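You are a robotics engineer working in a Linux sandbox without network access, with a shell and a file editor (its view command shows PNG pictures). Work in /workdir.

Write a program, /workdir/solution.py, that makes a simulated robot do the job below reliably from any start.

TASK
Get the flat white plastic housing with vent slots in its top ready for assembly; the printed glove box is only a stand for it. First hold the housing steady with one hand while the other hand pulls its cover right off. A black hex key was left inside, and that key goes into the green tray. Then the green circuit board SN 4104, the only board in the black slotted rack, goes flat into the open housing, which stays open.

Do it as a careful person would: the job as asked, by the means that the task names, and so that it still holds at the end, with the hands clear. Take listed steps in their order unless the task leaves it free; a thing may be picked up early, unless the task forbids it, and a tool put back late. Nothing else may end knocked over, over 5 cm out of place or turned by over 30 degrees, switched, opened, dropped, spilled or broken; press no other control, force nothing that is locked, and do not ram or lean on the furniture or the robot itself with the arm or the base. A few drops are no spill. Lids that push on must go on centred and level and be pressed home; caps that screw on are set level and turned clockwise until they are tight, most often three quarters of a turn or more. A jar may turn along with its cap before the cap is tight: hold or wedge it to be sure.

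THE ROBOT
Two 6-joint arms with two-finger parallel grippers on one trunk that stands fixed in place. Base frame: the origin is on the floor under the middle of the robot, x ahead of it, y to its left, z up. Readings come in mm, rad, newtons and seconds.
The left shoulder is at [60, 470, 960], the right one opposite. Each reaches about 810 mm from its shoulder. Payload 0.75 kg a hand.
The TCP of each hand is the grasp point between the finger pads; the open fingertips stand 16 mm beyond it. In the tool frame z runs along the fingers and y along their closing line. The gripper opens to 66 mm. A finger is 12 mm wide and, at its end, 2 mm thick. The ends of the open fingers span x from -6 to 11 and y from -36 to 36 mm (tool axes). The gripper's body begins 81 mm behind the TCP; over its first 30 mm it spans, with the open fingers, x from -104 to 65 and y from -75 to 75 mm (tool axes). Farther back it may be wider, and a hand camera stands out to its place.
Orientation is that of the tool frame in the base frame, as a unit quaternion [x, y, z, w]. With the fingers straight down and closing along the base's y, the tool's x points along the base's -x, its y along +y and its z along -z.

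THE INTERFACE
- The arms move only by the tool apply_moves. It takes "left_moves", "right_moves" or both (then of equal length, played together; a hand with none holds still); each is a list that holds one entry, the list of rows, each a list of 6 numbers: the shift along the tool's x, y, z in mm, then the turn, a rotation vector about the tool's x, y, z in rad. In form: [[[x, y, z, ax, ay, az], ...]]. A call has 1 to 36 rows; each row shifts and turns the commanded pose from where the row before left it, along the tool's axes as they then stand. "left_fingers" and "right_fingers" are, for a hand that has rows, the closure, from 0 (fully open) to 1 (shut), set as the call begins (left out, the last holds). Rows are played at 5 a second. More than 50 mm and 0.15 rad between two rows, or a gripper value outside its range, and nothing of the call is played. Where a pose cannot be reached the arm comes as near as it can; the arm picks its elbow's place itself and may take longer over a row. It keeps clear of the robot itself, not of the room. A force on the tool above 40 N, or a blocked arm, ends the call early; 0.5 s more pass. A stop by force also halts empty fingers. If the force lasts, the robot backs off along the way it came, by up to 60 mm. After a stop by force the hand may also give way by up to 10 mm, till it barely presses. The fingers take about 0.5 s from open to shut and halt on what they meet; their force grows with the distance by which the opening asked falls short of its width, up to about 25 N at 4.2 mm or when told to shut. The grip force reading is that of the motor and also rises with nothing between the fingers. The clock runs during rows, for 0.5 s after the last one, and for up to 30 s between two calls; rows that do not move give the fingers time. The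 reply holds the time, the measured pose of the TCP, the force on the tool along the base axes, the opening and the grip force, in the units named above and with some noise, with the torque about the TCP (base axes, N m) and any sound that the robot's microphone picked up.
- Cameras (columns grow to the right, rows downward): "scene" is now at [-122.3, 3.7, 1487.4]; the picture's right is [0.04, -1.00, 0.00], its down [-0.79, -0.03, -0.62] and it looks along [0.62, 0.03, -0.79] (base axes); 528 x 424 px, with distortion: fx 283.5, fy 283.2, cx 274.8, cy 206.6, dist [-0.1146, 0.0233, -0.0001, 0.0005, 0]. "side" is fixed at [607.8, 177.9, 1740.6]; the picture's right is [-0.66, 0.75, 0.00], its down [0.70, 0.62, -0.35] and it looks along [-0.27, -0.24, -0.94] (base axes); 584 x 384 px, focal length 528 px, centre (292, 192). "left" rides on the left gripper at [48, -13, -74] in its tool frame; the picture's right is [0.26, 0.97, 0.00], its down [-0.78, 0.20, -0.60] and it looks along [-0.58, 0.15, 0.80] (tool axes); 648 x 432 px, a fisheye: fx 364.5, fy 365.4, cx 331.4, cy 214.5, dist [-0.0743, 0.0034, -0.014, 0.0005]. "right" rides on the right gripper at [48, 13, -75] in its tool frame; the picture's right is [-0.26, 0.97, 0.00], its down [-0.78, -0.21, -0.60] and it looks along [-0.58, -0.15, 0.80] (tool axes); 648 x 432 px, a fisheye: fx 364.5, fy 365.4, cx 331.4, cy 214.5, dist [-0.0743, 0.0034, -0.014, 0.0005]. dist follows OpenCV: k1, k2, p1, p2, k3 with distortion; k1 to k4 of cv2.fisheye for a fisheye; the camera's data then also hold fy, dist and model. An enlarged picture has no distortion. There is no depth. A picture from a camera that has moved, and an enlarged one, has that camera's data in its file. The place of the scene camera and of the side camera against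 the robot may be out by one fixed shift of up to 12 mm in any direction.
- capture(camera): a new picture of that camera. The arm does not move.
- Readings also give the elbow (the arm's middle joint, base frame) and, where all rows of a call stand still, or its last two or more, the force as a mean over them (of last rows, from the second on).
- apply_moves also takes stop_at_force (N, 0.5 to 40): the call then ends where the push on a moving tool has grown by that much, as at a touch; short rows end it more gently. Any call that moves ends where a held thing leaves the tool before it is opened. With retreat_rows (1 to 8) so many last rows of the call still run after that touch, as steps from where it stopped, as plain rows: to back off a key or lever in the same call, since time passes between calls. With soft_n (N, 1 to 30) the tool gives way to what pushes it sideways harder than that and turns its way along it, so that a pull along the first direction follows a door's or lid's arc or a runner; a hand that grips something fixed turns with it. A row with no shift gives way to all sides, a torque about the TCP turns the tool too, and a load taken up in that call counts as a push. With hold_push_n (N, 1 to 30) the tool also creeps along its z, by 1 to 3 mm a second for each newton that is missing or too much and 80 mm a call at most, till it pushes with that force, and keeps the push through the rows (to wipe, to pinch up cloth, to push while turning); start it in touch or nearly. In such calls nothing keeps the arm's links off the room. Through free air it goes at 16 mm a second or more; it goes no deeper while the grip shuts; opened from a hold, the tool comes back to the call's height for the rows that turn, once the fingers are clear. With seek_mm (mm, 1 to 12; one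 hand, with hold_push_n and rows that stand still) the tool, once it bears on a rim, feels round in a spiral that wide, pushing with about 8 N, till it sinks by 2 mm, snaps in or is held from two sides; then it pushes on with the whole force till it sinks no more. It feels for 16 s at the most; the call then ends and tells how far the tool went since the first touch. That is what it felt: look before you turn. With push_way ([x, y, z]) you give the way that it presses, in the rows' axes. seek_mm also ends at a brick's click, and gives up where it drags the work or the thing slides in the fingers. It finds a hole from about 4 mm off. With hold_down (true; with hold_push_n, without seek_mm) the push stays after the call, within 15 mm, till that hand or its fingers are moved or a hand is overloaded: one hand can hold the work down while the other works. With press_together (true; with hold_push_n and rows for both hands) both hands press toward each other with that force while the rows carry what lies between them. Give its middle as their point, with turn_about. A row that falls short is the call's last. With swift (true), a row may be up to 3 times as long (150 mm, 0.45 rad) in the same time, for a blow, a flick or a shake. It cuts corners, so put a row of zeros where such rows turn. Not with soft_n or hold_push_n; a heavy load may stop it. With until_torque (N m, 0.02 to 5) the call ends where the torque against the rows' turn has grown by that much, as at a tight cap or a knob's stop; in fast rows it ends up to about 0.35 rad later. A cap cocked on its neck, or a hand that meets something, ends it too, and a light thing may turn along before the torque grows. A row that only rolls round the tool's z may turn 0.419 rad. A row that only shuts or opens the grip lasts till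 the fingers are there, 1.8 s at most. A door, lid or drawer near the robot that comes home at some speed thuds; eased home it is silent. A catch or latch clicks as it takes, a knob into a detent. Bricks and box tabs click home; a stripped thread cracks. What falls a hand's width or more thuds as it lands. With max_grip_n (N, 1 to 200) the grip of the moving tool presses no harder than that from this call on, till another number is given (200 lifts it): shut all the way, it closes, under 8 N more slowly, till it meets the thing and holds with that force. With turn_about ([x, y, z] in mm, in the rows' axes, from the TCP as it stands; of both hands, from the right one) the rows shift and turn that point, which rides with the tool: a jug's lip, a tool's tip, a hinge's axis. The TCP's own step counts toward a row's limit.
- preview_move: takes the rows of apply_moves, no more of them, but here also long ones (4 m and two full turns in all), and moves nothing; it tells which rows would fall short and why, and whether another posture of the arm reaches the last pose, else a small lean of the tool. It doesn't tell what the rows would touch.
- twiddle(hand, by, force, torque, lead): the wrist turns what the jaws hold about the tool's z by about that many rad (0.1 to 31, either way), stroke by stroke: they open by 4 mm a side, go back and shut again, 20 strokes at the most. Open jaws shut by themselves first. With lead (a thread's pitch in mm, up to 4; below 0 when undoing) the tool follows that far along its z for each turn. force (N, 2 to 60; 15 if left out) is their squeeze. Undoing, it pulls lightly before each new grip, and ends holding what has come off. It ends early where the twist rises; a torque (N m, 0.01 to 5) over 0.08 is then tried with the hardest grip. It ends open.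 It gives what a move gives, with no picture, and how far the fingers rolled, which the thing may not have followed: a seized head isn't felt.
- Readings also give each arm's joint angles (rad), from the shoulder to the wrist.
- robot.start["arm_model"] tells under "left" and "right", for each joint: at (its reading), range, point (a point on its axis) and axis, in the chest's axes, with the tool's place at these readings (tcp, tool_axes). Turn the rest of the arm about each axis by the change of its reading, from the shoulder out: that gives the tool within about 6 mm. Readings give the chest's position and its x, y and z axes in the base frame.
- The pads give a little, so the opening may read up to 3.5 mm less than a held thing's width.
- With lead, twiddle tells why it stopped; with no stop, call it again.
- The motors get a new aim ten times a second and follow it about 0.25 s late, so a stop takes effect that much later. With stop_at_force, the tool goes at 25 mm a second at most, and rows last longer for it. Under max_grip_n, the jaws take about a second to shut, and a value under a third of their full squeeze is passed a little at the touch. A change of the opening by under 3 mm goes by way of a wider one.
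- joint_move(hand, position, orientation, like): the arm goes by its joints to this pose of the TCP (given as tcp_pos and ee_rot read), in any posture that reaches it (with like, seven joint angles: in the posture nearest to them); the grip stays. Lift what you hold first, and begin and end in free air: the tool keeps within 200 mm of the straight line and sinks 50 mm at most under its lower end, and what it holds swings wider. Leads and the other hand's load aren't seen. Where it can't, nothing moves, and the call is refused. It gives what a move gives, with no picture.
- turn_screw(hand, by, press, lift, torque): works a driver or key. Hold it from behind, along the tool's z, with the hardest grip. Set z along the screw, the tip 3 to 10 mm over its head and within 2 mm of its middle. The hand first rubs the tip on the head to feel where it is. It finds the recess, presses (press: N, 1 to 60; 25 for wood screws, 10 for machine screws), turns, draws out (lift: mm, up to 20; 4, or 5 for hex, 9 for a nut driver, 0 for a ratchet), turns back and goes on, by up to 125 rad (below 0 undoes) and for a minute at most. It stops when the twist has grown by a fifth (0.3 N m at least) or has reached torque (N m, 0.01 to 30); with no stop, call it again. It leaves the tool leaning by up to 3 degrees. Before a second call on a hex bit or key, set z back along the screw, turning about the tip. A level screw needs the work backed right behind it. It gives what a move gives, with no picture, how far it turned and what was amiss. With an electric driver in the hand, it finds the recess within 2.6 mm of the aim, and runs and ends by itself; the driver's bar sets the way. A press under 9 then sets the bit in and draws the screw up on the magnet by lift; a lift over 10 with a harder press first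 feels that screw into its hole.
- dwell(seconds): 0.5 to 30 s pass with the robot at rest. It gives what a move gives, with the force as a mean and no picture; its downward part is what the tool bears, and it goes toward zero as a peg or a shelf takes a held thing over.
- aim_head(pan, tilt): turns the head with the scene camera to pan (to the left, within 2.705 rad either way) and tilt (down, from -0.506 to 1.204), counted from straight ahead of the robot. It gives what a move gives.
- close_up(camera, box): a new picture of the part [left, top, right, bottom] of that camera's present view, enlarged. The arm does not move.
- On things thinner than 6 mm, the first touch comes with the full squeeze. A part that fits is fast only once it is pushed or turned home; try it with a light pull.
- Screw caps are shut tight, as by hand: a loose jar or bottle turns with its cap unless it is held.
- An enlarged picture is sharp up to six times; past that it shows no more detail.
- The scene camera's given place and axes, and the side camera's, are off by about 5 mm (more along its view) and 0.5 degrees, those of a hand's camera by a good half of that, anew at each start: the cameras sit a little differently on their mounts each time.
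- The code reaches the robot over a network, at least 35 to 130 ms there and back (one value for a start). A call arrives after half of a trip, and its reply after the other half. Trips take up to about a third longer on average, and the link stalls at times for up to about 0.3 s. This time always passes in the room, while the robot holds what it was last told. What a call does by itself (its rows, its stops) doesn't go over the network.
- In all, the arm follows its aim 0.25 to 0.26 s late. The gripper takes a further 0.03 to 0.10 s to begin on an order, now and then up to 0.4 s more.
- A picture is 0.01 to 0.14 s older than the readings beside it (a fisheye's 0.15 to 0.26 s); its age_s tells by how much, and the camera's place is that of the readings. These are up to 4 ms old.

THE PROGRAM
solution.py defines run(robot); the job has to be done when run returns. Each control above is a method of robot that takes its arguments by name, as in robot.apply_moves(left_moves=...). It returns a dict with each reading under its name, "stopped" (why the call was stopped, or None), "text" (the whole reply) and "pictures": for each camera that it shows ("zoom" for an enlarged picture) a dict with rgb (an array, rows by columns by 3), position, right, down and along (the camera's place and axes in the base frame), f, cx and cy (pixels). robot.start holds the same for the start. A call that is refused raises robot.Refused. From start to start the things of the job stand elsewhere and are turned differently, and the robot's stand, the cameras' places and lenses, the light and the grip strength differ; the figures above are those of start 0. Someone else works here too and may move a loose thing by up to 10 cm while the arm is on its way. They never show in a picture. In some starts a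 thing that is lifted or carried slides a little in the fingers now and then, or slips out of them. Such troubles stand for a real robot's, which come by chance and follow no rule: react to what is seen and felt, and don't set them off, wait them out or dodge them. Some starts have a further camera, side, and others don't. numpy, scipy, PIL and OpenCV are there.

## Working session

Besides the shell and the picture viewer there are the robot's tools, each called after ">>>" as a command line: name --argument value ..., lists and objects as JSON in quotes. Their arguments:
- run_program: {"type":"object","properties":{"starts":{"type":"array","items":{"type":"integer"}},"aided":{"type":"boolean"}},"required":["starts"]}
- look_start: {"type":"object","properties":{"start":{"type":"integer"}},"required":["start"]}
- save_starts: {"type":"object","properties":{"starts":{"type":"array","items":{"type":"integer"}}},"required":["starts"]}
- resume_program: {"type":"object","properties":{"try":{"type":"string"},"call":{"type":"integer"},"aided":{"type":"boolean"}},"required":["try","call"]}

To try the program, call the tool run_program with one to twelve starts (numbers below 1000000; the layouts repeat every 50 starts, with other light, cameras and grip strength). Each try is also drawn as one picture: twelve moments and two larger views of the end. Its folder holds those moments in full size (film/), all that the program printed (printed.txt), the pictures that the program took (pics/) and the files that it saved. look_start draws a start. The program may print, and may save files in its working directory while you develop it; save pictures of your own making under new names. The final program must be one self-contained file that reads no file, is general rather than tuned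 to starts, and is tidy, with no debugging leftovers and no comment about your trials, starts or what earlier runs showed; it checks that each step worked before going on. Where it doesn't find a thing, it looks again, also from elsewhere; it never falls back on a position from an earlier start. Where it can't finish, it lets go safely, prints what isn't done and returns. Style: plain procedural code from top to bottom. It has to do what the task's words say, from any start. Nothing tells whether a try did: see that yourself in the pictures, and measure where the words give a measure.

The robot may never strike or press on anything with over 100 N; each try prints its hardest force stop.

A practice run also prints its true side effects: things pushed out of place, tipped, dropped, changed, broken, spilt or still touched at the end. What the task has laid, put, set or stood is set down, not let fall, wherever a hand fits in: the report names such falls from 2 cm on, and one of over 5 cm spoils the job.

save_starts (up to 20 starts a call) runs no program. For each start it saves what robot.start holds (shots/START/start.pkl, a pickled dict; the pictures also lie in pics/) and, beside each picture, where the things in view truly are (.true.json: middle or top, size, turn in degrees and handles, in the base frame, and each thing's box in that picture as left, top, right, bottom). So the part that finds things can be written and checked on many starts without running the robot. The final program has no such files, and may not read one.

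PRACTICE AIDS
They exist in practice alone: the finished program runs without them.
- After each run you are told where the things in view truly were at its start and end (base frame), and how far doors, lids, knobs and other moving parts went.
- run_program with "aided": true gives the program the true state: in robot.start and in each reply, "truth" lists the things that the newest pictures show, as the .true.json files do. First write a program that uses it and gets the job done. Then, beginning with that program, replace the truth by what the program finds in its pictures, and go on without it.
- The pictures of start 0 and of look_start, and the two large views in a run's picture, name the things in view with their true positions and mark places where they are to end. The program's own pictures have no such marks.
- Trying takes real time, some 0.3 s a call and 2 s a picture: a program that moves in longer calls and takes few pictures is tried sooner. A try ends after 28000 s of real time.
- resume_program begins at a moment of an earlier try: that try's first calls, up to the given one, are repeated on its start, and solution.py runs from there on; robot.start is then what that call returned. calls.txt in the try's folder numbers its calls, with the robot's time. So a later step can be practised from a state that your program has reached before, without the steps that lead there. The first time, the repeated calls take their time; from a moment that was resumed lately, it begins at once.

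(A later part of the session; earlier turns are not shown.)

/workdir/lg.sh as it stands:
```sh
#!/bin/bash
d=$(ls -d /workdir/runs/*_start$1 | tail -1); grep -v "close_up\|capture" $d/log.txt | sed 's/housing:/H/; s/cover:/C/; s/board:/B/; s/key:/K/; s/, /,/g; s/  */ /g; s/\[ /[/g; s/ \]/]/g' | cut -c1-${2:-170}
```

>>> run_program --starts '[3]' --aided true

```text
start 3: the program ran to its end; ended at 87 s after 67 calls; force stops 0; side effects: housing is still touched; picture: runs/015_start3/film.png
truly, at the start (base frame, mm): board housing middle [440.0, 8.0, 880.0], turned -90.0 degrees; green pass tray top [439.0, 261.0, 804.0], turned -46.0 degrees; circuit board middle [458.0, -262.0, 868.0], turned -90.0 degrees; near housing well top [440.0, 8.0, 870.0], turned -90.0 degrees; housing cover middle [440.0, 8.0, 897.0], turned -90.0 degrees; box of nitrile gloves middle [440.0, 8.0, 833.0], turned -90.0 degrees; board rack middle [440.0, -262.0, 830.0], turned -90.0 degrees; pass tray middle [439.0, 261.0, 812.0], turned -46.0 degrees; parts tray middle [632.0, 38.0, 811.0], turned -90.0 degrees; firmware button middle [635.0, -295.0, 833.0], slid to -0.0 (shut 0.0, open 4.0); radio module middle [632.0, 133.0, 819.0], turned -2.0 degrees
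truly, at the end (base frame, mm): board housing middle [441.0, 5.0, 880.0], turned -90.0 degrees; green pass tray top [439.0, 261.0, 804.0], turned -46.0 degrees; circuit board middle [458.0, -262.0, 868.0], turned -90.0 degrees; near housing well top [441.0, 5.0, 870.0], turned -90.0 degrees; housing cover middle [441.0, 5.0, 897.0], turned -90.0 degrees; box of nitrile gloves middle [440.0, 8.0, 833.0], turned -90.0 degrees; pass tray middle [439.0, 261.0, 812.0], turned -46.0 degrees; radio module middle [632.0, 133.0, 819.0], turned -2.0 degrees; parts tray middle [632.0, 38.0, 811.0], turned -90.0 degrees; board rack middle [440.0, -262.0, 830.0], turned -90.0 degrees; firmware button middle [635.0, -295.0, 833.0], slid to -0.0 (shut 0.0, open 4.0); belt direction switch middle [628.0, 400.0, 886.0], turned to -25.0 degrees (shut -25.0, open 25.0); shuttle switch middle [703.0, 400.0, 886.0], turned to -25.0 degrees (shut -25.0, open 25.0); belt stop button middle [640.0, 460.0, 868.0], slid to -0.0 (shut 0.0, open 4.0)
truly, parts that move: firmware button slides from 0 (shut) to 4 (open) mm: -0 at the start, -0 to -0 on the way, -0 at the end; belt direction switch turns from -25 (shut) to 25 (open) degrees: -25 at the start, -25 to -25 on the way, -25 at the end; shuttle switch turns from -25 (shut) to 25 (open) degrees: -25 at the start, -25 to -25 on the way, -25 at the end; belt stop button slides from 0 (shut) to 4 (open) mm: -0 at the start, -0 to -0 on the way, -0 at the end; reset button slides from 0 (shut) to 4 (open) mm: -0 at the start, -0 to -0 on the way, -0 at the end; belt start button slides from 0 (shut) to 4 (open) mm: -0 at the start, -0 to -0 on the way, -0 at the end
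    raise LinAlgError('%d-dimensional array given. Array must be '
            'at least two-dimensional' % a.ndim)
numpy.linalg.LinAlgError: 0-dimensional array given. Array must be at least two-dimensional
```

```bash
cd /workdir; ./lg.sh 3 | tail -n +8
```

```text
mount [-2. 0.9 2.6]
scene [442.7 -1.8 911.1] h-0.3 t0.0
#13 26s l n29 [461.7 76.3 965.6] lag[-0.2 -1.5 8.4] d473 F16 op66.1/0 H[440,8,880]/-90/0 C[440,8,897]/-90/0 
left sees [439. 7.7 901.6] h0.4 t0.9
 -> [439.1 7.7 901.6] h-0.3 t0.0
#15 27s l n2 [456.7 83. 960.8] lag[1.1 1.2 3.7] d463 F20 op66.1/0 H[440,8,880]/-90/0 C[440,8,897]/-90/0 
left sees [438.9 7.4 901.6] h-0.4 t0.2
 -> [438.8 7.6 901.6] h-0.4 t0.0
push axes [50. -0.4 -86.6]
#17 29s l n3 [441.3 99.2 901.1] lag[-1.8 0.6 -5.5] d428 F6 op56.1/0 H[440,8,880]/-90/0 C[440,8,897]/-90/0 
#18 30s l n3 [438.2 88.6 875.2] lag[1.3 0.2 0.4] d428 F10 op56.1/0 H[440,8,880]/-90/0 C[440,8,897]/-90/0 
#19 32s l n2 [438.9 84.3 872.7] lag[0.5 -1.5 0.9] d431 F14 op56.1/0 H[440,8,880]/-90/0 C[440,8,897]/-90/0 
#20 33s l n1 [439.1 82.1 873.1] lag[0.3 0.7 0.5] d432 F14 op56.1/0 H[440,8,880]/-90/0 C[440,8,897]/-90/0 
#21 34s l n1 [440.2 82.4 873.7] lag[-0.8 0.3 -0.1] d434 F10 op56.1/0 H[440,8,880]/-90/0 C[440,8,897]/-90/0 
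#22 35s l n1 [440.8 81.2 876.7] lag[-1.4 1.5 -3.1] d434 F6 op56.1/0 H[440,7,880]/-90/0 C[440,7,897]/-90/0 
#23 36s l n1 [439.5 83.4 872.8] lag[-0.1 -0.7 0.7] d433 F10 op56.1/0 H[440,7,880]/-90/0 C[440,7,897]/-90/0 
#24 37s l n1 [439.4 83.6 872.6] lag[-0. -0.9 1.] d432 F12 op56.1/0 H[440,7,880]/-90/0 C[440,7,897]/-90/0 
#25 38s l n1 [439.6 82.9 873.8] lag[-0.2 -0.1 -0.2] d432 F7 op56.1/0 H[440,7,880]/-90/0 C[440,7,897]/-90/0 
#26 43s r n24 [410.4 -1.3 986.1] lag[1. 0.2 9.8] d572 F26 op66.0/0 H[440,7,880]/-90/0 C[440,7,897]/-90/0 
right sees [443.3 7.6 904.2] h1.3 t3.1
 -> [440.8 10.1 901.6] h-0.4 t0.0
#28 45s r n2 [413.7 1.9 995.2] lag[-0.3 -0.5 0.7] d575 F28 op66.0/0 H[440,7,880]/-90/0 C[440,7,897]/-90/0 
right sees [440.5 10.3 901.5] h-0.4 t0.1
 -> [440.6 10.3 901.6] h-0.4 t0.0
#30 47s r n5 [438.9 -87.8 918.8] lag[1. 2. 4.2] d489 F22 op12.3/0 H[440,7,880]/-90/0 C[440,7,897]/-90/0 
#31 49s r n3 [441.3 -79.3 905.1] lag[-1.4 -0.4 -5.1] d492 F16 op12.3/0 H[440,7,880]/-90/0 C[440,7,897]/-90/0 
#32 50s r n1 [440.5 -78.4 901.3] lag[-0.5 -1.3 -1.3] d492 F7 op12.3/0 H[440,7,880]/-90/0 C[440,7,897]/-90/0 
#33 51s r n1 [439. -79. 898.8] lag[0.9 -0.7 1.2] d490 F10 op12.3/0 H[440,7,880]/-90/0 C[440,7,897]/-90/0 
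#34 52s r n1 [438.7 -79.7 898.6] lag[1.2 -0.1 1.4] d490 F8 op12.3/0 H[440,7,880]/-90/0 C[440,7,897]/-90/0 
#35 53s r n1 [441.2 -80.3 900.9] lag[-1.3 0.5 -0.9] d491 F9 op12.3/0 H[440,7,880]/-90/0 C[440,7,897]/-90/0 
#36 54s r n1 [439.5 -80.9 899.3] lag[0.4 1.2 0.7] d490 F8 op12.3/0 H[440,7,880]/-90/0 C[440,7,897]/-90/0 
#37 55s r n2 [440. -73.6 902.2] lag[-0.1 -0.1 -2.2] d496 F17 op12.3/0 H[440,7,880]/-90/0 C[440,7,897]/-90/0 
#38 56s r n1 [439.9 -72.9 901.8] lag[0. -0.8 -1.8] d496 F7 op12.3/0 H[440,7,880]/-90/0 C[440,7,897]/-90/0 
#39 57s r n1 [439.8 -73.4 897.2] lag[0.1 -0.3 2.8] d495 F12 op12.3/0 H[440,7,880]/-90/0 C[440,7,897]/-90/0 
#40 58s r n1 [440. -74.6 896.] lag[0. 0.9 4.] d496 F8 op12.3/0 H[440,7,880]/-90/0 C[440,7,897]/-90/0 
#41 59s r n2 [440.8 -73.1 898.4] lag[-0.8 -0.7 1.6] d497 F15 op12.3/0 H[440,7,880]/-90/0 C[440,7,897]/-90/0 
#42 60s r n1 [440. -73.4 899.4] lag[-0. -0.4 0.6] d496 F20 op12.3/0 H[440,7,880]/-90/0 C[440,7,897]/-90/0 
#43 61s lP n1 [439.7 81.1 872.2] lag[-0.3 0.1 1.4] d432 F9 op56.1/0 H[440,7,880]/-90/0 C[440,7,897]/-90/0 
#44 62s rP n1 [438.6 -72. 901.3] lag[1.3 1.1 -1.5] d497 F13 op12.3/0 H[440,7,880]/-90/0 C[440,7,897]/-90/0 
#45 63s lP n1 [439.4 80.8 872.2] lag[-0.1 0.9 2.2] d432 F5 op56.1/0 H[440,7,880]/-90/0 C[440,7,897]/-90/0 
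#46 64s rP n1 [440.1 -69.1 904.5] lag[0.7 0.7 -5.7] d499 F19 op12.3/0 H[440,7,880]/-90/0 C[440,7,897]/-90/0 
#47 65s lP n1 [439. 81.2 872.4] lag[0.4 1. 2.8] d432 F11 op56.1/0 H[440,7,880]/-90/0 C[440,7,897]/-90/0 
#48 66s rP n1 [440. -66.5 904.1] lag[0.6 0.6 -6.8] d501 F19 op12.2/0 H[440,7,880]/-90/0 C[440,7,897]/-90/0 
#49 67s lP n1 [438.2 81.7 872.4] lag[1.5 0.8 3.5] d432 F8 op56.1/0 H[440,7,880]/-90/0 C[440,7,897]/-90/0 
#50 68s rP n1 [441.2 -64.1 904.1] lag[-0.6 0.7 -8.4] d504 F19 op11.9/0 H[441,8,880]/-90/0 C[441,8,897]/-90/0 
#51 69s lP n1 [438.9 82.8 872.7] lag[1.3 -0.5 3.8] d432 F7 op56.1/0 H[441,8,880]/-90/0 C[441,8,897]/-90/0 
#52 70s rP n1 [441.5 -62. 904.1] lag[-1.5 1.1 -9.8] d504 F20 op11.8/0 H[441,9,880]/-90/0 C[441,9,897]/-90/0 
#53 71s lP n1 [439.9 82.8 872.9] lag[0.4 -1.3 4.1] d433 F5 op56.1/0 H[441,9,880]/-90/0 C[441,9,897]/-90/0 
#54 72s rP n1 [442.2 -60.6 903.9] lag[-3.1 2.2 -11.1] d506 F20 op11.9/0 H[441,9,880]/-90/0 C[441,9,897]/-90/0 
#55 73s lP n1 [440.3 82.8 873.] lag[-0.4 -2. 4.4] d432 F4 op56.1/0 H[441,9,880]/-90/0 C[441,9,897]/-90/0 
#56 74s rP n1 [442.5 -59.4 903.8] lag[-4.8 3.5 -12.5] d507 F21 op11.3/0 H[442,9,880]/-90/0 C[442,9,897]/-90/0 
#57 75s lP n1 [440.4 82.8 873.] lag[-1.1 -2.6 4.6] d432 F13 op56.1/0 H[442,9,880]/-90/0 C[442,9,897]/-90/0 
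#58 76s rP n1 [442.8 -58.8 903.7] lag[-6.7 5.4 -14.] d507 F21 op11.2/0 H[442,9,879]/-90/0 C[442,9,897]/-90/0 
#59 77s lP n1 [440. 83. 872.2] lag[-1.3 -3.5 5.8] d431 F14 op56.1/0 H[441,9,879]/-90/0 C[441,9,897]/-90/0 
#60 78s rP n1 [442.4 -56.5 903.4] lag[-7.5 5.6 -15.1] d509 F22 op11.4/0 H[441,9,879]/-90/0 C[441,9,897]/-90/0 
#61 79s lP n1 [439.3 82.7 872.] lag[-0.8 -3.9 6.9] d431 F7 op56.1/0 H[441,9,879]/-90/0 C[441,9,897]/-90/0 
#62 80s rP n1 [442.8 -54.5 903.5] lag[-7.8 6.1 -16.7] d510 F23 op11.3/0 H[442,9,879]/-89/0 C[442,9,897]/-89/0 
#63 81s lP n1 [439.3 82.8 872.2] lag[-0.7 -4.6 7.7] d431 F7 op56.1/0 H[442,9,879]/-89/0 C[442,9,897]/-89/0 
#64 82s r n1 [442.1 -56.5 904.6] lag[0.8 -0.8 -1.1] d509 F21 op12.5/0 H[441,6,880]/-90/0 C[441,6,897]/-90/0 
#65 84s r n3 [441.5 -59.6 951.4] lag[0.6 0.1 3.2] d521 F9 op12.5/0 H[441,5,880]/-90/0 C[441,5,897]/-90/0 
grip axes [17.4 -0.1 -98.5]
#66 86s r n8 [444.2 -65.1 980.8] lag[-0.7 2.2 -6.3] d579 F29 op65.8/0 H[441,5,880]/-90/0 C[441,5,897]/-90/0 
right sees [442.4 5.7 898.6] h-0.2 t0.5
 -> [442.4 6.4 901.6] h-0.2 t0.0
Traceback (most recent call last):
ValueError: not enough values to unpack (expected 2,got 0)

During handling of the above exception,another exception occurred:

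Traceback (most recent call last):
 File "solution.py",line 692,in run
 try: _run(Spy(robot))
 ~~~~^^^^^^^^^^^^
 File "solution.py",line 612,in run
 h3=find_right_wall(c,h2); print('wall',fmt(h3),'slide',(inv(h3)@cover)[:3,3]); keep('wall',c,seen=h3,E=RIM_EDGES)
 ~~~^^^^
numpy.linalg.LinAlgError: 0-dimensional array given. Array must be at least two-dimensional
real time 74.30441117286682
```

```bash
cd /workdir && ls && wc -l src/* dev.py && cat src/p0.py
```

```text
V.pkl
a.png
an1.py
an10.py
an11.py
an12.py
an13.py
an2.py
an3.py
an4.py
an5.py
an6.py
an7.py
an8.py
an8a.py
an9.py
b.png
core.py
exp.py
kin.py
lg.sh
lib.py
lib0.py
m_scene.png
m_side.png
mk.sh
mos.py
pics
plot.py
runs
shots
solution.py
src
start0
sv.py
tl.py
vis.py
   34 src/dev.py
  100 src/exp.py
   12 src/exp2.py
  245 src/p0.py
  232 src/p1.py
   84 src/p3.py
  707 totalwc: dev.py: No such file or directory
```

```bash
cd /workdir && cat src/p1.py
```

```text
# ---------------------------------------------------------------- pictures

def project(camera, points):
    x, y, z = at(inv(camera['pose']), np.atleast_2d(points)).T
    k = camera.get('dist')
    if camera.get('model') == 'fisheye':
        radius = np.hypot(x, y) + 1e-9
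        angle = np.arctan2(radius, z)
        scale = angle * np.polyval([k[3], k[2], k[1], k[0], 1], np.minimum(angle, 1.2) ** 2) / radius
    else:
        scale = 1 / np.maximum(z, 1e-3)
        if k is not None:
            scale = scale * np.polyval([k[4], k[1], k[0], 1], np.minimum((x * x + y * y) * scale ** 2, 2.5))
    return np.column_stack([camera['cx'] + camera['f'] * x * scale,
                            camera['cy'] + camera.get('fy', camera['f']) * y * scale])


def as_camera(picture):
    axes = np.column_stack([picture['right'], picture['down'], picture['along']])
    return dict(picture, pose=pose(axes, picture['position']), grey=picture['rgb'].astype(np.float32).mean(2))


def placed(name, camera):
    """The camera at its present place; that of a hand follows from the hand's corrected pose."""
    return dict(camera, pose=hand_pose(name) @ ARMS[name]['mount']) if name in ARMS else camera


def capture(name):
    STATE['lenses'][name] = as_camera(STATE['robot'].capture(camera=name)['pictures'][name])
    return placed(name, STATE['lenses'][name])


def close_up(name, centre, radius):
    """An enlarged picture of what lies within radius of centre, or None if that is out of view."""
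    lens = placed(name, STATE['lenses'][name])
    middle = project(lens, centre)[0]
    half = lens['f'] * np.arctan(radius / norm(centre - lens['pose'][:3, 3]))
    size = np.array(lens['rgb'].shape[1::-1])
    box = np.concatenate([np.clip(middle - half, 0, size), np.clip(middle + half, 0, size)])
    if min(box[2:] - box[:2]) < 20:
        return None
    reply = STATE['robot'].close_up(camera=name, box=[int(edge) for edge in box])
    return placed(name, as_camera(reply['pictures']['zoom']))


def plan_view(camera, frame, half, scale, layer='grey'):
    """The picture redrawn on the frame's xy plane, scale pixels to the mm: rows along its x, columns along its y."""
    steps = (np.arange(int(2 * half * scale)) + 0.5) / scale - half
    x, y = np.meshgrid(steps, steps, indexing='ij')
    pixels = project(camera, at(frame, np.column_stack([x.ravel(), y.ravel(), 0 * x.ravel()])))
    return cv2.remap(camera[layer], np.clip(pixels, -9, 9999).astype(np.float32).reshape(*x.shape, 2), None,
                     cv2.INTER_LINEAR)


def plan_points(frame, half, scale, cells):
    cells = np.atleast_2d(cells)
    return at(frame, np.column_stack([(cells + 0.5) / scale - half, np.zeros(len(cells))]))


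def disc(pixels):
    return cv2.getStructuringElement(cv2.MORPH_ELLIPSE, (int(pixels) | 1,) * 2)


# ---------------------------------------------------------------- fitting a thing's edges to a picture

def edge(start, end, bright, step=3.0, trim=0.0):
    """Samples of a straight edge: point, direction, and the side that is brighter."""
    start, end = np.array(start, float), np.array(end, float)
    length, way = norm(end - start), unit(end - start)
    along = np.linspace(trim, length - trim, int((length - 2 * trim) / step) + 2)
    return np.column_stack([start + along[:, None] * way, np.tile([*way, *bright], (len(along), 1))])


def rectangle(x0, x1, y0, y1, z, inside, step, trim):
    """The edges of a rectangle that is brighter (inside 1) or darker (-1) than its surroundings."""
    sides = [([x0, y0, z], [x0, y1, z], X), ([x1, y0, z], [x1, y1, z], -X),
             ([x0, y0, z], [x1, y0, z], Y), ([x0, y1, z], [x1, y1, z], -Y)]
    return np.vstack([edge(a, b, inside * way, step, min(trim, norm(np.subtract(b, a)) / 2.2)) for a, b, way in sides])


def seek_edges(camera, frame, edges, reach, either=False):
    """Looks across each sample for the strongest step in brightness within reach (mm)."""
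    pixels = project(camera, at(frame, edges[:, :3]))
    along = project(camera, at(frame, edges[:, :3] + 0.1 * edges[:, 3:6])) - pixels
    along /= norm(along, axis=1, keepdims=True) + 1e-12
    across = along[:, ::-1] * [-1, 1]
    per_mm = 10 * ((project(camera, at(frame, edges[:, :3] + 0.1 * edges[:, 6:9])) - pixels) * across).sum(1)
    across *= np.sign(per_mm)[:, None]
    span = np.clip(reach * np.abs(per_mm), 1.5, 40)[:, None]
    steps = np.arange(-np.ceil(span.max()) - 2, np.ceil(span.max()) + 2.1, 0.5)
    lines = pixels[:, None] + steps[None, :, None] * across[:, None]
    profile = sum(map_coordinates(camera['grey'], (lines + aside * along[:, None]).T[::-1], order=1, cval=np.nan).T
                  for aside in (-1.5, 0, 1.5)) / 3
    slope = np.nan_to_num(2 * gaussian_filter1d(profile, 1.6, axis=1, order=1))
    slope = np.where(np.reshape(either, (-1, 1)), np.abs(slope), slope)
    peaks = (slope >= np.roll(slope, 1, 1)) & (slope >= np.roll(slope, -1, 1)) & (np.abs(steps) <= span)
    best = np.clip(np.where(peaks, slope * (1 - 0.5 * (steps / span) ** 2), 0).argmax(1), 1, len(steps) - 2)
    before, top, after = (slope[np.arange(len(edges)), best + i] for i in (-1, 0, 1))
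    offset = steps[best] + 0.25 * (before - after) / np.minimum(before - 2 * top + after, -1e-9)
    seen = peaks[np.arange(len(edges)), best] & (top > 1.2) & (np.abs(per_mm) > 0.25)
    return pixels + offset[:, None] * across, across, seen


def fit_pose(camera, frame, points, pixels, across, spread, stiffness):
    """Moves the frame till its points show at the pixels, measured across; stiffness holds back turns and shifts."""
    moved = np.zeros(6)
    for _ in range(6):
        world = at(frame, points)
        shown = project(camera, world)
        miss = ((pixels - shown) * across).sum(1)
        slope = np.column_stack([((project(camera, world + 0.01 * way) - shown) * across).sum(1) * 100
                                 for way in (X, Y, Z)])
        jacobian = np.hstack([np.cross(world - frame[:3, 3], slope), slope])
        weight = 1 / (1 + (miss / spread) ** 2) ** 2
        change = np.linalg.solve(jacobian.T @ (jacobian * weight[:, None]) + np.diag(stiffness),
                                 jacobian.T @ (weight * miss) - stiffness * moved)
        moved += change
        frame = pose(Rotation.from_rotvec(change[:3]).as_matrix() @ frame[:3, :3], frame[:3, 3] + change[3:])
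    return frame, miss


FREE = np.array([30, 30, 30, 1e-3, 1e-3, 1e-3])
HARDLY_TURNED = np.array([1e4, 1e4, 1e4, 0.05, 0.05, 0.05])


def fit_edges(camera, frame, edges, reaches, stiffness=FREE, either=False):
    """Refines a pose by its edges. Returns it with the share of the samples that lie on an edge."""
    for reach in reaches:
        pixels, across, seen = seek_edges(camera, frame, edges, reach, either)
        if seen.sum() < 12:
            return frame, 0.0
        per_mm = camera['f'] / norm(frame[:3, 3] - camera['pose'][:3, 3])
        frame, miss = fit_pose(camera, frame, edges[seen, :3], pixels[seen], across[seen],
                               max(0.4, 0.25 * reach * per_mm), stiffness)
    return frame, float((np.abs(miss) < max(1.0, 0.3 * per_mm)).sum() / len(edges))


def contrast(camera, frame, edges, shifts, limit):
    """For each shift of the frame, the mean step in brightness over its edges."""
    sides = []
    for side in (1, -1):
        points = at(frame, edges[:, :3] + side * edges[:, 6:9])[None] + shifts[:, None]
        pixels = project(camera, points.reshape(-1, 3))
        sides.append(map_coordinates(camera['grey'], pixels.T[::-1], order=1, cval=np.nan).reshape(len(shifts), -1))
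    return np.clip(np.nan_to_num(sides[0] - sides[1]), -limit / 3, limit).mean(1)


# ---------------------------------------------------------------- the hand's own fingers

FINGER_EDGES = np.vstack([line for side in (-1, 1) for line in (
    edge([-6.1, side * 33.2, -4], [-17, side * 36.05, -36], [-0.5, -0.8 * side, 0], 2),
    edge([5.45, side * 36, -3], [10, side * 45.25, -25], [0.7, 0, 0.7], 2),
    edge([-3, side * 32.95, 0], [3, side * 32.95, 0], [0, -0.9 * side, 0.4], 1.5))])


def calibrate_mount(hand, picture):
    """Sets the camera's place on the hand by where the open fingers show. Tells whether they showed well."""
    camera = dict(picture, pose=ARMS[hand]['mount'], grey=60 * np.log(picture['grey'] + 15))
    steps = np.arange(-8, 8.1, 0.8)
    shifts = np.array([[a, b, c] for a in steps for b in steps for c in np.arange(-9, 9.1, 1.5)])
    shifts = shifts @ camera['pose'][:3, :3].T
    fingers = pose(origin=shifts[contrast(camera, pose(), FINGER_EDGES, shifts, 30).argmax()])
    fingers, share = fit_edges(camera, fingers, FINGER_EDGES, (1.5, 1, 0.7), HARDLY_TURNED)
    if share > 0.85:
        ARMS[hand]['mount'] = inv(fingers) @ camera['pose']
    return share > 0.85


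# ---------------------------------------------------------------- the cover

HALF_DEPTH, HALF_WIDTH, WALL = 64.0, 71.5, 4.0
RIM_Z, FLOOR_Z, STAND_Z, BENCH_Z = -6.0, -30.0, -34.0, -100.0
SLOT_ENDS = np.array([[x, y, 0] for y in np.arange(-30, 31, 6) for x in (-5, 45)])
SLOT_EDGES = np.vstack([rectangle(-5, 45, y - 1, y + 1, 0, -1, 6, 2) for y in SLOT_ENDS[::2, 1]])
COVER_EDGES = np.vstack([SLOT_EDGES, rectangle(-63.5, 63.5, -71, 71, -0.7, 1, 4, 6)])


def find_slot_ends(camera, plane, half, scale=2):
    """The ends of eleven evenly spaced thin dark bars on a bright ground, or None."""
    view = cv2.GaussianBlur(plan_view(camera, plane, half, scale), (0, 0), 0.45 * scale)
    ground = cv2.morphologyEx(view, cv2.MORPH_CLOSE, disc(5 * scale))
    for level in (0.06, 0.03, 0.1, 0.015):
        dark = (ground - view > level * ground) & (ground > 90)
        _, labels, stats, _ = cv2.connectedComponentsWithStats(dark.astype(np.uint8))
        bars = []
        for label in np.flatnonzero((stats[:, 4] > 30 * scale ** 2) & (stats[:, 4] < 300 * scale ** 2)):
            cells = np.argwhere(labels == label)
            spread, ways = np.linalg.eigh(np.cov(cells.T / scale))
            way = ways[:, 1] * np.sign(ways[0, 1] + 1e-9)
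            along = (cells - cells.mean(0)) @ way
            if 36 < np.ptp(along) / scale < 68 and spread[0] < 2.2:
                bars.append(plan_points(plane, half, scale, cells.mean(0) + np.outer([along.min(), along.max()], way)))
        for bar in bars:
            way = unit(bar[1] - bar[0])
            offsets = np.mean(bars, 1) - bar.mean(0)
            aside = offsets @ np.cross(plane[:3, 2], way)
            row = np.flatnonzero((np.abs(offsets @ way) < 12) & (aside > -1) & (aside < 78))
            row = row[np.argsort(aside[row])]
            if len(row) == 11 and np.ptp(np.diff(aside[row])) < 2.5:
                return np.array(bars)[row].reshape(-1, 3)
    return None


def find_cover(camera, guess, half=140):
    """The pose of the middle of the cover's top, by its vent slots and outline, or None."""
    ends = None if camera is None else find_slot_ends(camera, guess, half)
    if ends is None:
        return None
    way = unit((ends[1::2] - ends[::2]).mean(0))
    axes = np.column_stack([way, np.cross(guess[:3, 2], way), guess[:3, 2]])
    cover = pose(axes, ends.mean(0) - axes @ SLOT_ENDS.mean(0))
    cover, _ = fit_pose(camera, cover, np.tile(SLOT_ENDS, (2, 1)), np.tile(project(camera, ends), (2, 1)),
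                        np.repeat(np.eye(2), len(ends), 0), 1e3, FREE * 10)
    cover, share = fit_edges(camera, cover, SLOT_EDGES, (2, 1.2))
    return fit_edges(camera, cover, COVER_EDGES, (2.5, 1.5, 1))[0] if share > 0.4 else None


# ---------------------------------------------------------------- the open housing

RIM_EDGES = rectangle(WALL - HALF_DEPTH, HALF_DEPTH - WALL, WALL - HALF_WIDTH, HALF_WIDTH - WALL, RIM_Z, -1, 3, 8)
ON_THE_LEVEL = np.array([1e9, 1e9, 300, 0.05, 0.05, 1e5])


def find_right_wall(camera, housing):
    """The housing's pose by the inner edge of the wall that the pushed cover has laid bare, or None."""
    edges = RIM_EDGES[RIM_EDGES[:, 7] < 0]
    shifts = np.outer(np.arange(-10, 10.1, 0.5), housing[:3, 1])
    housing = shifted(housing, shifts[contrast(camera, housing, edges, shifts, 60).argmax()])
    housing, share = fit_edges(camera, housing, edges, (2.5, 1.5, 1), ON_THE_LEVEL + [0, 0, 0, 1e3, 0, 0])
    return housing if share > 0.35 else None
```

```bash
cd /workdir && cat src/p3.py src/exp.py dev.py mk.sh lg.sh sv.py
```

```text
# ---------------------------------------------------------------- looking round

def set_up(robot):
    STATE.update(robot=robot, reply=robot.start, heard=[],
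                 lenses={name: as_camera(picture) for name, picture in robot.start['pictures'].items()})
    for hand in SIDE:
        joints = read_joints(hand)
        ARMS[hand] = dict(order=joints, aim=joints, play=np.zeros(6), lead=JOINT_PLAY, loaded=True, closure=0.0,
                          twist=np.eye(3), offset=np.zeros(3), mount=inv(read_pose(hand)) @ STATE['lenses'][hand]['pose'])


def park(hand):
    travel(hand, pose(pointing(0, 90), [230, -560 * SIDE[hand], 1120]), 1000)


def calibrate_hand(hand):
    """Looks at the open fingers, from further places if the ground behind them is too dark."""
    park(hand)
    brightest = 0
    for ahead, inward in ((0, 0), (40, -60), (40, 90), (80, 200)):
        move(hand, pose(pointing(0, 90), [230 + ahead, (inward - 560) * SIDE[hand], 1120]), width=OPENING)
        picture = capture(hand)
        brightest = np.maximum(brightest, picture['grey'])
        if calibrate_mount(hand, dict(picture, grey=brightest)):
            park(hand)
            return
    raise RuntimeError(f'the {hand} camera does not show its fingers')


def survey_housing():
    """Enlarges the brightest patches within reach till one shows the vent slots."""
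    plane = pose(origin=[430, 0, shoulder('left')[2] - 60])
    for head_tilt in (0.85, 0.7, 1.0):
        STATE['robot'].aim_head(pan=0.0, tilt=head_tilt)
        whiteness = cv2.blur(plan_view(capture('scene'), plane, 300, 0.25, 'rgb').min(2).astype(np.float32), (24, 24))
        for _ in range(6):
            cell = np.unravel_index(whiteness.argmax(), whiteness.shape)
            guess = pose(origin=plan_points(plane, 300, 0.25, np.array(cell))[0])
            cover = find_cover(close_up('scene', guess[:3, 3], 140), guess)
            if cover is not None:
                return levelled(cover)
            cv2.circle(whiteness, cell[::-1], 28, 0, -1)
    raise RuntimeError('the housing with its vent slots is not in sight')


def view_poses(hand, axes, target, floor, distances):
    """Hand poses with these axes, above floor, from which the camera sees the target past the fingers."""
    for aside in (0, -14, 14, -26, 26):
        for ahead in (17, 10, 26, 36):
            for distance in distances:
                sight = axes @ unit([-np.tan(np.radians(ahead)), np.tan(np.radians(aside - 7 * SIDE[hand])), 1])
                view = pose(axes, target - distance * sight - axes @ ARMS[hand]['mount'][:3, 3])
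                if view[2, 3] > floor:
                    yield view


def go_to_view(hand, axes, target, floor, distances=(200, 170, 150), width=OPENING):
    view = first_reachable(hand, view_poses(hand, axes, target, floor, distances))
    if view is None:
        raise RuntimeError(f'the {hand} hand cannot get a view of {target.round()}')
    travel(hand, view, floor, width)


def level_by(hand, seen, height=None, known_heading=None):
    """Corrects the hand's readings by a thing that lies level. Returns the thing's pose after that."""
    arm, tip = ARMS[hand], hand_pose(hand)[:3, 3]
    axes = turn(Z, heading(seen) if known_heading is None else known_heading)
    origin = tip + axes @ seen[:3, :3].T @ (seen[:3, 3] - tip)
    arm['twist'] = axes @ seen[:3, :3].T @ arm['twist']
    if height is not None:
        arm['offset'] = arm['offset'] + Z * (height - origin[2])
        origin[2] = height
    return pose(axes, origin)


def wall_axes(pitch, lean):
    """Fingers astride a wall that runs along x, dipping by pitch in its plane and leaning across it; camera on top."""
    return turn(X, lean) @ pointing(0, pitch, 180)


def lowest_corner(axes):
    return 4.85 * abs(axes[2, 0])


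def look_at_cover(hand, axes, cover, top=None, known_heading=None):
    go_to_view(hand, axes, at(cover, [10, 0, 0]), cover[2, 3] + 45)
    c=close_up(hand, cover[:3, 3], 110); seen=find_cover(c,cover); print(hand,'sees',fmt(seen)); keep('cover',c,seen=seen)
    cover=level_by(hand,seen,top,known_heading); print('  ->',fmt(cover))
    return cover, placed(hand,c)

def run(robot):
    set_up(robot)
    for hand in SIDE:
        m=ARMS[hand]['mount']; calibrate_hand(hand); print('mount',ARMS[hand]['mount'][:3,3]-m[:3,3])
    housing=survey_housing(); print('scene',fmt(housing)); keep('scene',capture('scene'))
    def push_options():
        for lean in (0,8,16,24,32):
            for pitch in (80,70,60,50,45):
                axes=housing[:3,:3]@wall_axes(pitch,lean)
                yield pose(axes,at(housing,[0,-HALF_WIDTH-10,0]))
    baxes=housing[:3,:3]@pointing(-90,33,180)
    housing,_=look_at_cover('left',baxes,housing,None,heading(housing)); top=housing[2,3]
    housing,_=look_at_cover('left',baxes,housing,top)
    push=first_reachable('right',push_options(),535,[Y*25]) 
    if push is None: push=first_reachable('right',push_options(),570,[Y*25])
    paxes=push[:3,:3]; print('push axes',paxes[:,2]*100)
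    brace=housing@pose(pointing(-90,33,180),[0,HALF_WIDTH+2.6,STAND_Z+6])
    move('left',shifted(brace,[0,18,22]),width=56)
    move('left',shifted(brace,[0,7,2]),10,1.5)
    move('left',shifted(brace,[0,1,0]),5,0.8)
    h2,_=look_at_cover('right',paxes,housing,top,heading(housing))
    h2,_=look_at_cover('right',paxes,h2,top)
    width=12
    side=paxes[:,1]*np.sign(paxes[1,1])
    def pusher(y,z): return pose(paxes,at(h2,[0,-HALF_WIDTH+y,RIM_Z+z+lowest_corner(paxes)])-side*(width/2+3.5))
    move('right',pusher(-15,25),width=width)
    move('right',pusher(-9,2),8,1.5)
    move('right',pusher(-3,2),4,0.7)
    nudge('left',brace[:3,3]-Y*0.5-tip('left'))
    for i in range(30):
        done=(tip('right')-pusher(0,2)[:3,3])[1]
        if done>15 or lag('right')[1]>26: break
        want=pusher(0,2)[:3,3]; a=aimed_pose('right')[:3,3]; miss=want-tip('right')
        nudge('right',[np.clip(a[0]+np.clip(0.6*miss[0],-1.5,1.5),want[0]-5,want[0]+5)-a[0],2.5,np.clip(0.6*miss[2],-1.5,1.5)])
        miss=brace[:3,3]-tip('left')
        if norm(miss)>1.2: nudge('left',np.clip(miss*0.6,-1.5,1.5))
    move('right',shifted(hand_pose('right'),[0,-3,0]))
    move('right',shifted(hand_pose('right'),[0,-3,50]))
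    gx=-25
    grip=first_reachable('right',(h2@pose(wall_axes(p,l),[gx,-HALF_WIDTH+2,RIM_Z-8]) for l,p in [(0,80),(0,70),(3,60),(4,52),(5,45),(5,40)]),575,[Z*25])
    gaxes=grip[:3,:3]; print('grip axes',gaxes[:,2]*100)
    cover,c=look_at_cover('right',gaxes,shifted(h2,Y*18),top)
    h3=find_right_wall(c,h2); print('wall',fmt(h3),'slide',(inv(h3)@cover)[:3,3]); keep('wall',c,seen=h3,E=RIM_EDGES)
    grip=pose(gaxes,at(h3,[gx,-HALF_WIDTH+2,RIM_Z-13+lowest_corner(gaxes)]))
    move('right',shifted(grip,Z*36),width=12)
    move('right',shifted(grip,Z*23),8,1.0)
    move('right',grip,5)
    set_fingers('right',0); keep('pinched',close_up('scene',h2[:3,3],150))
    # left pinch
    cl=housing@inv(h2)@cover
    move('left',shifted(hand_pose('left'),[0,38,4]),10)
    move('left',shifted(hand_pose('left'),[0,10,70]))
    slide=(inv(h3)@cover)[1,3]; depth=slide-4
    pinch=first_reachable('left',(cl@pose(pointing(-90+a,8,r),[0,HALF_WIDTH-depth,-3]) for a in (0,10,-10,20) for r in (90,-90)),580,[Y*50+Z*50])
    print('pinch',pinch)
    travel('left',shifted(pinch,[0,depth+30,50]),top+30,width=30)
    move('left',shifted(pinch,[0,depth+12,0]),12,1.5)
    move('left',pinch,6,1.5)
    keep('pre',close_up('scene',h2[:3,3]+Y*100,220)); keep('scene',capture('scene'))
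    set_fingers('left',0)
    held=inv(hand_pose('left'))@cl
    move('left',shifted(pinch,[0,25,8]),5)
    move('left',shifted(pinch,[0,60,45]),8)
    move('left',shifted(pinch,[0,150,55]),15)
    keep('off',close_up('scene',h2[:3,3]+Y*100,220))
    spot=np.array([TRUTH['pass tray']['centre'][0]*0+housing[0,3]+10,TRUTH['pass tray']['centre'][1]+210,top+BENCH_Z])
    roll=90 if abs((pinch[:3,:3]-pointing(-90,8,90))).max()<1 else -90
    L=2*HALF_WIDTH-depth
    def lay(az,theta,pitch,w,back=0):
        axes=pointing(az,pitch,roll); up=axes[:,1]*np.sign(axes[2,1]); way=turn(Z,az)@X
        return pose(axes,spot+way*(HALF_WIDTH-L*np.cos(np.radians(theta))-back)+Z*(L*np.sin(np.radians(theta))+2)+up*w/2)
    az=next(a for a in (-90,-75,-60,-45) if all(solve('left',p,580,0.15) is not None for p in (shifted(lay(a,32,32,3),Z*80),lay(a,0,50,60,35))))
    print('az',az,'roll',roll)
    travel('left',pose(pointing(az,15,roll),lay(az,32,32,3)[:3,3]+Z*90),top+50)
    move('left',shifted(lay(az,32,32,3),Z*25),15,3)
    move('left',lay(az,32,32,3),5)
    keep('down',close_up('scene',spot,220))
    for w in (14,30,60): set_fingers('left',w,2)
    press_to('left',lay(az,12,42,60),6)
    press_to('left',lay(az,1,50,60,6),5)
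    keep('down',close_up('scene',spot,220))
    press_to('left',lay(az,0.5,50,60,35),4)
    move('left',shifted(hand_pose('left'),Z*120))
    keep('down',close_up('scene',spot,220))
    set_fingers('right',12); move('right',shifted(hand_pose('right'),Z*50),10)
    go_to_view('right',gaxes,at(h3,[0,0,-20]),top+45); keep('open',close_up('right',at(h3,[0,0,-20]),110),guess=h3,E=RIM_EDGES)
    park('right')
    WATCH.append('hex key')
    for ax in (pointing(-60,60,180),pointing(-90,45,180),pointing(-50,70,0)):
        go_to_view('left',ax,at(h3,[0,0,-20]),top+45); keep('open',close_up('left',at(h3,[0,0,-20]),110),guess=h3,E=RIM_EDGES)
    keep('open',close_up('left',at(h3,[0,0,-28]),50)); park('left'); keep('open',close_up('scene',h3[:3,3],120))
    print(TRUTH.get('hex key'))
#!/bin/bash
cd /workdir/src; cat p0.py p1.py $(ls p2.py 2>/dev/null) p3.py $(ls p4.py 2>/dev/null) > ../core.py; cat ../core.py $1 dev.py > ../solution.py; cd ..; python3 -c "import solution"
#!/bin/bash
d=$(ls -d /workdir/runs/*_start$1 | tail -1); grep -v "close_up\|capture" $d/log.txt | sed 's/housing:/H/; s/cover:/C/; s/board:/B/; s/key:/K/; s/, /,/g; s/  */ /g; s/\[ /[/g; s/ \]/]/g' | cut -c1-${2:-170}
import sys,pickle
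from core import *
from mos import mos
def load(run): 
    L=pickle.load(open(f'/workdir/runs/{run}/saved.pkl','rb'))
    for e in L: e['cam']['grey']=e['cam']['rgb'].astype(np.float32).mean(2)
    return L
def draw(c,T=None,E=None,col=(255,0,0),im=None):
    im=np.ascontiguousarray(c['rgb'].copy()) if im is None else im
    if T is not None:
        for u in project(c,at(T,E[:,:3])): 
            if abs(u).max()<5000: cv2.circle(im,(int(round(u[0])),int(round(u[1]))),1,col,-1)
    return im
if __name__=='__main__':
    L=load(sys.argv[1]); print([(i,e['tag']) for i,e in enumerate(L)])
    L=[L[int(i)] for i in sys.argv[4:]] or L
    mos([draw(e['cam'],e.get('seen',e.get('guess')),e.get('E',COVER_EDGES)) for e in L],int(sys.argv[2]),'a.png',float(sys.argv[3]))cat: dev.py: No such file or directory
```

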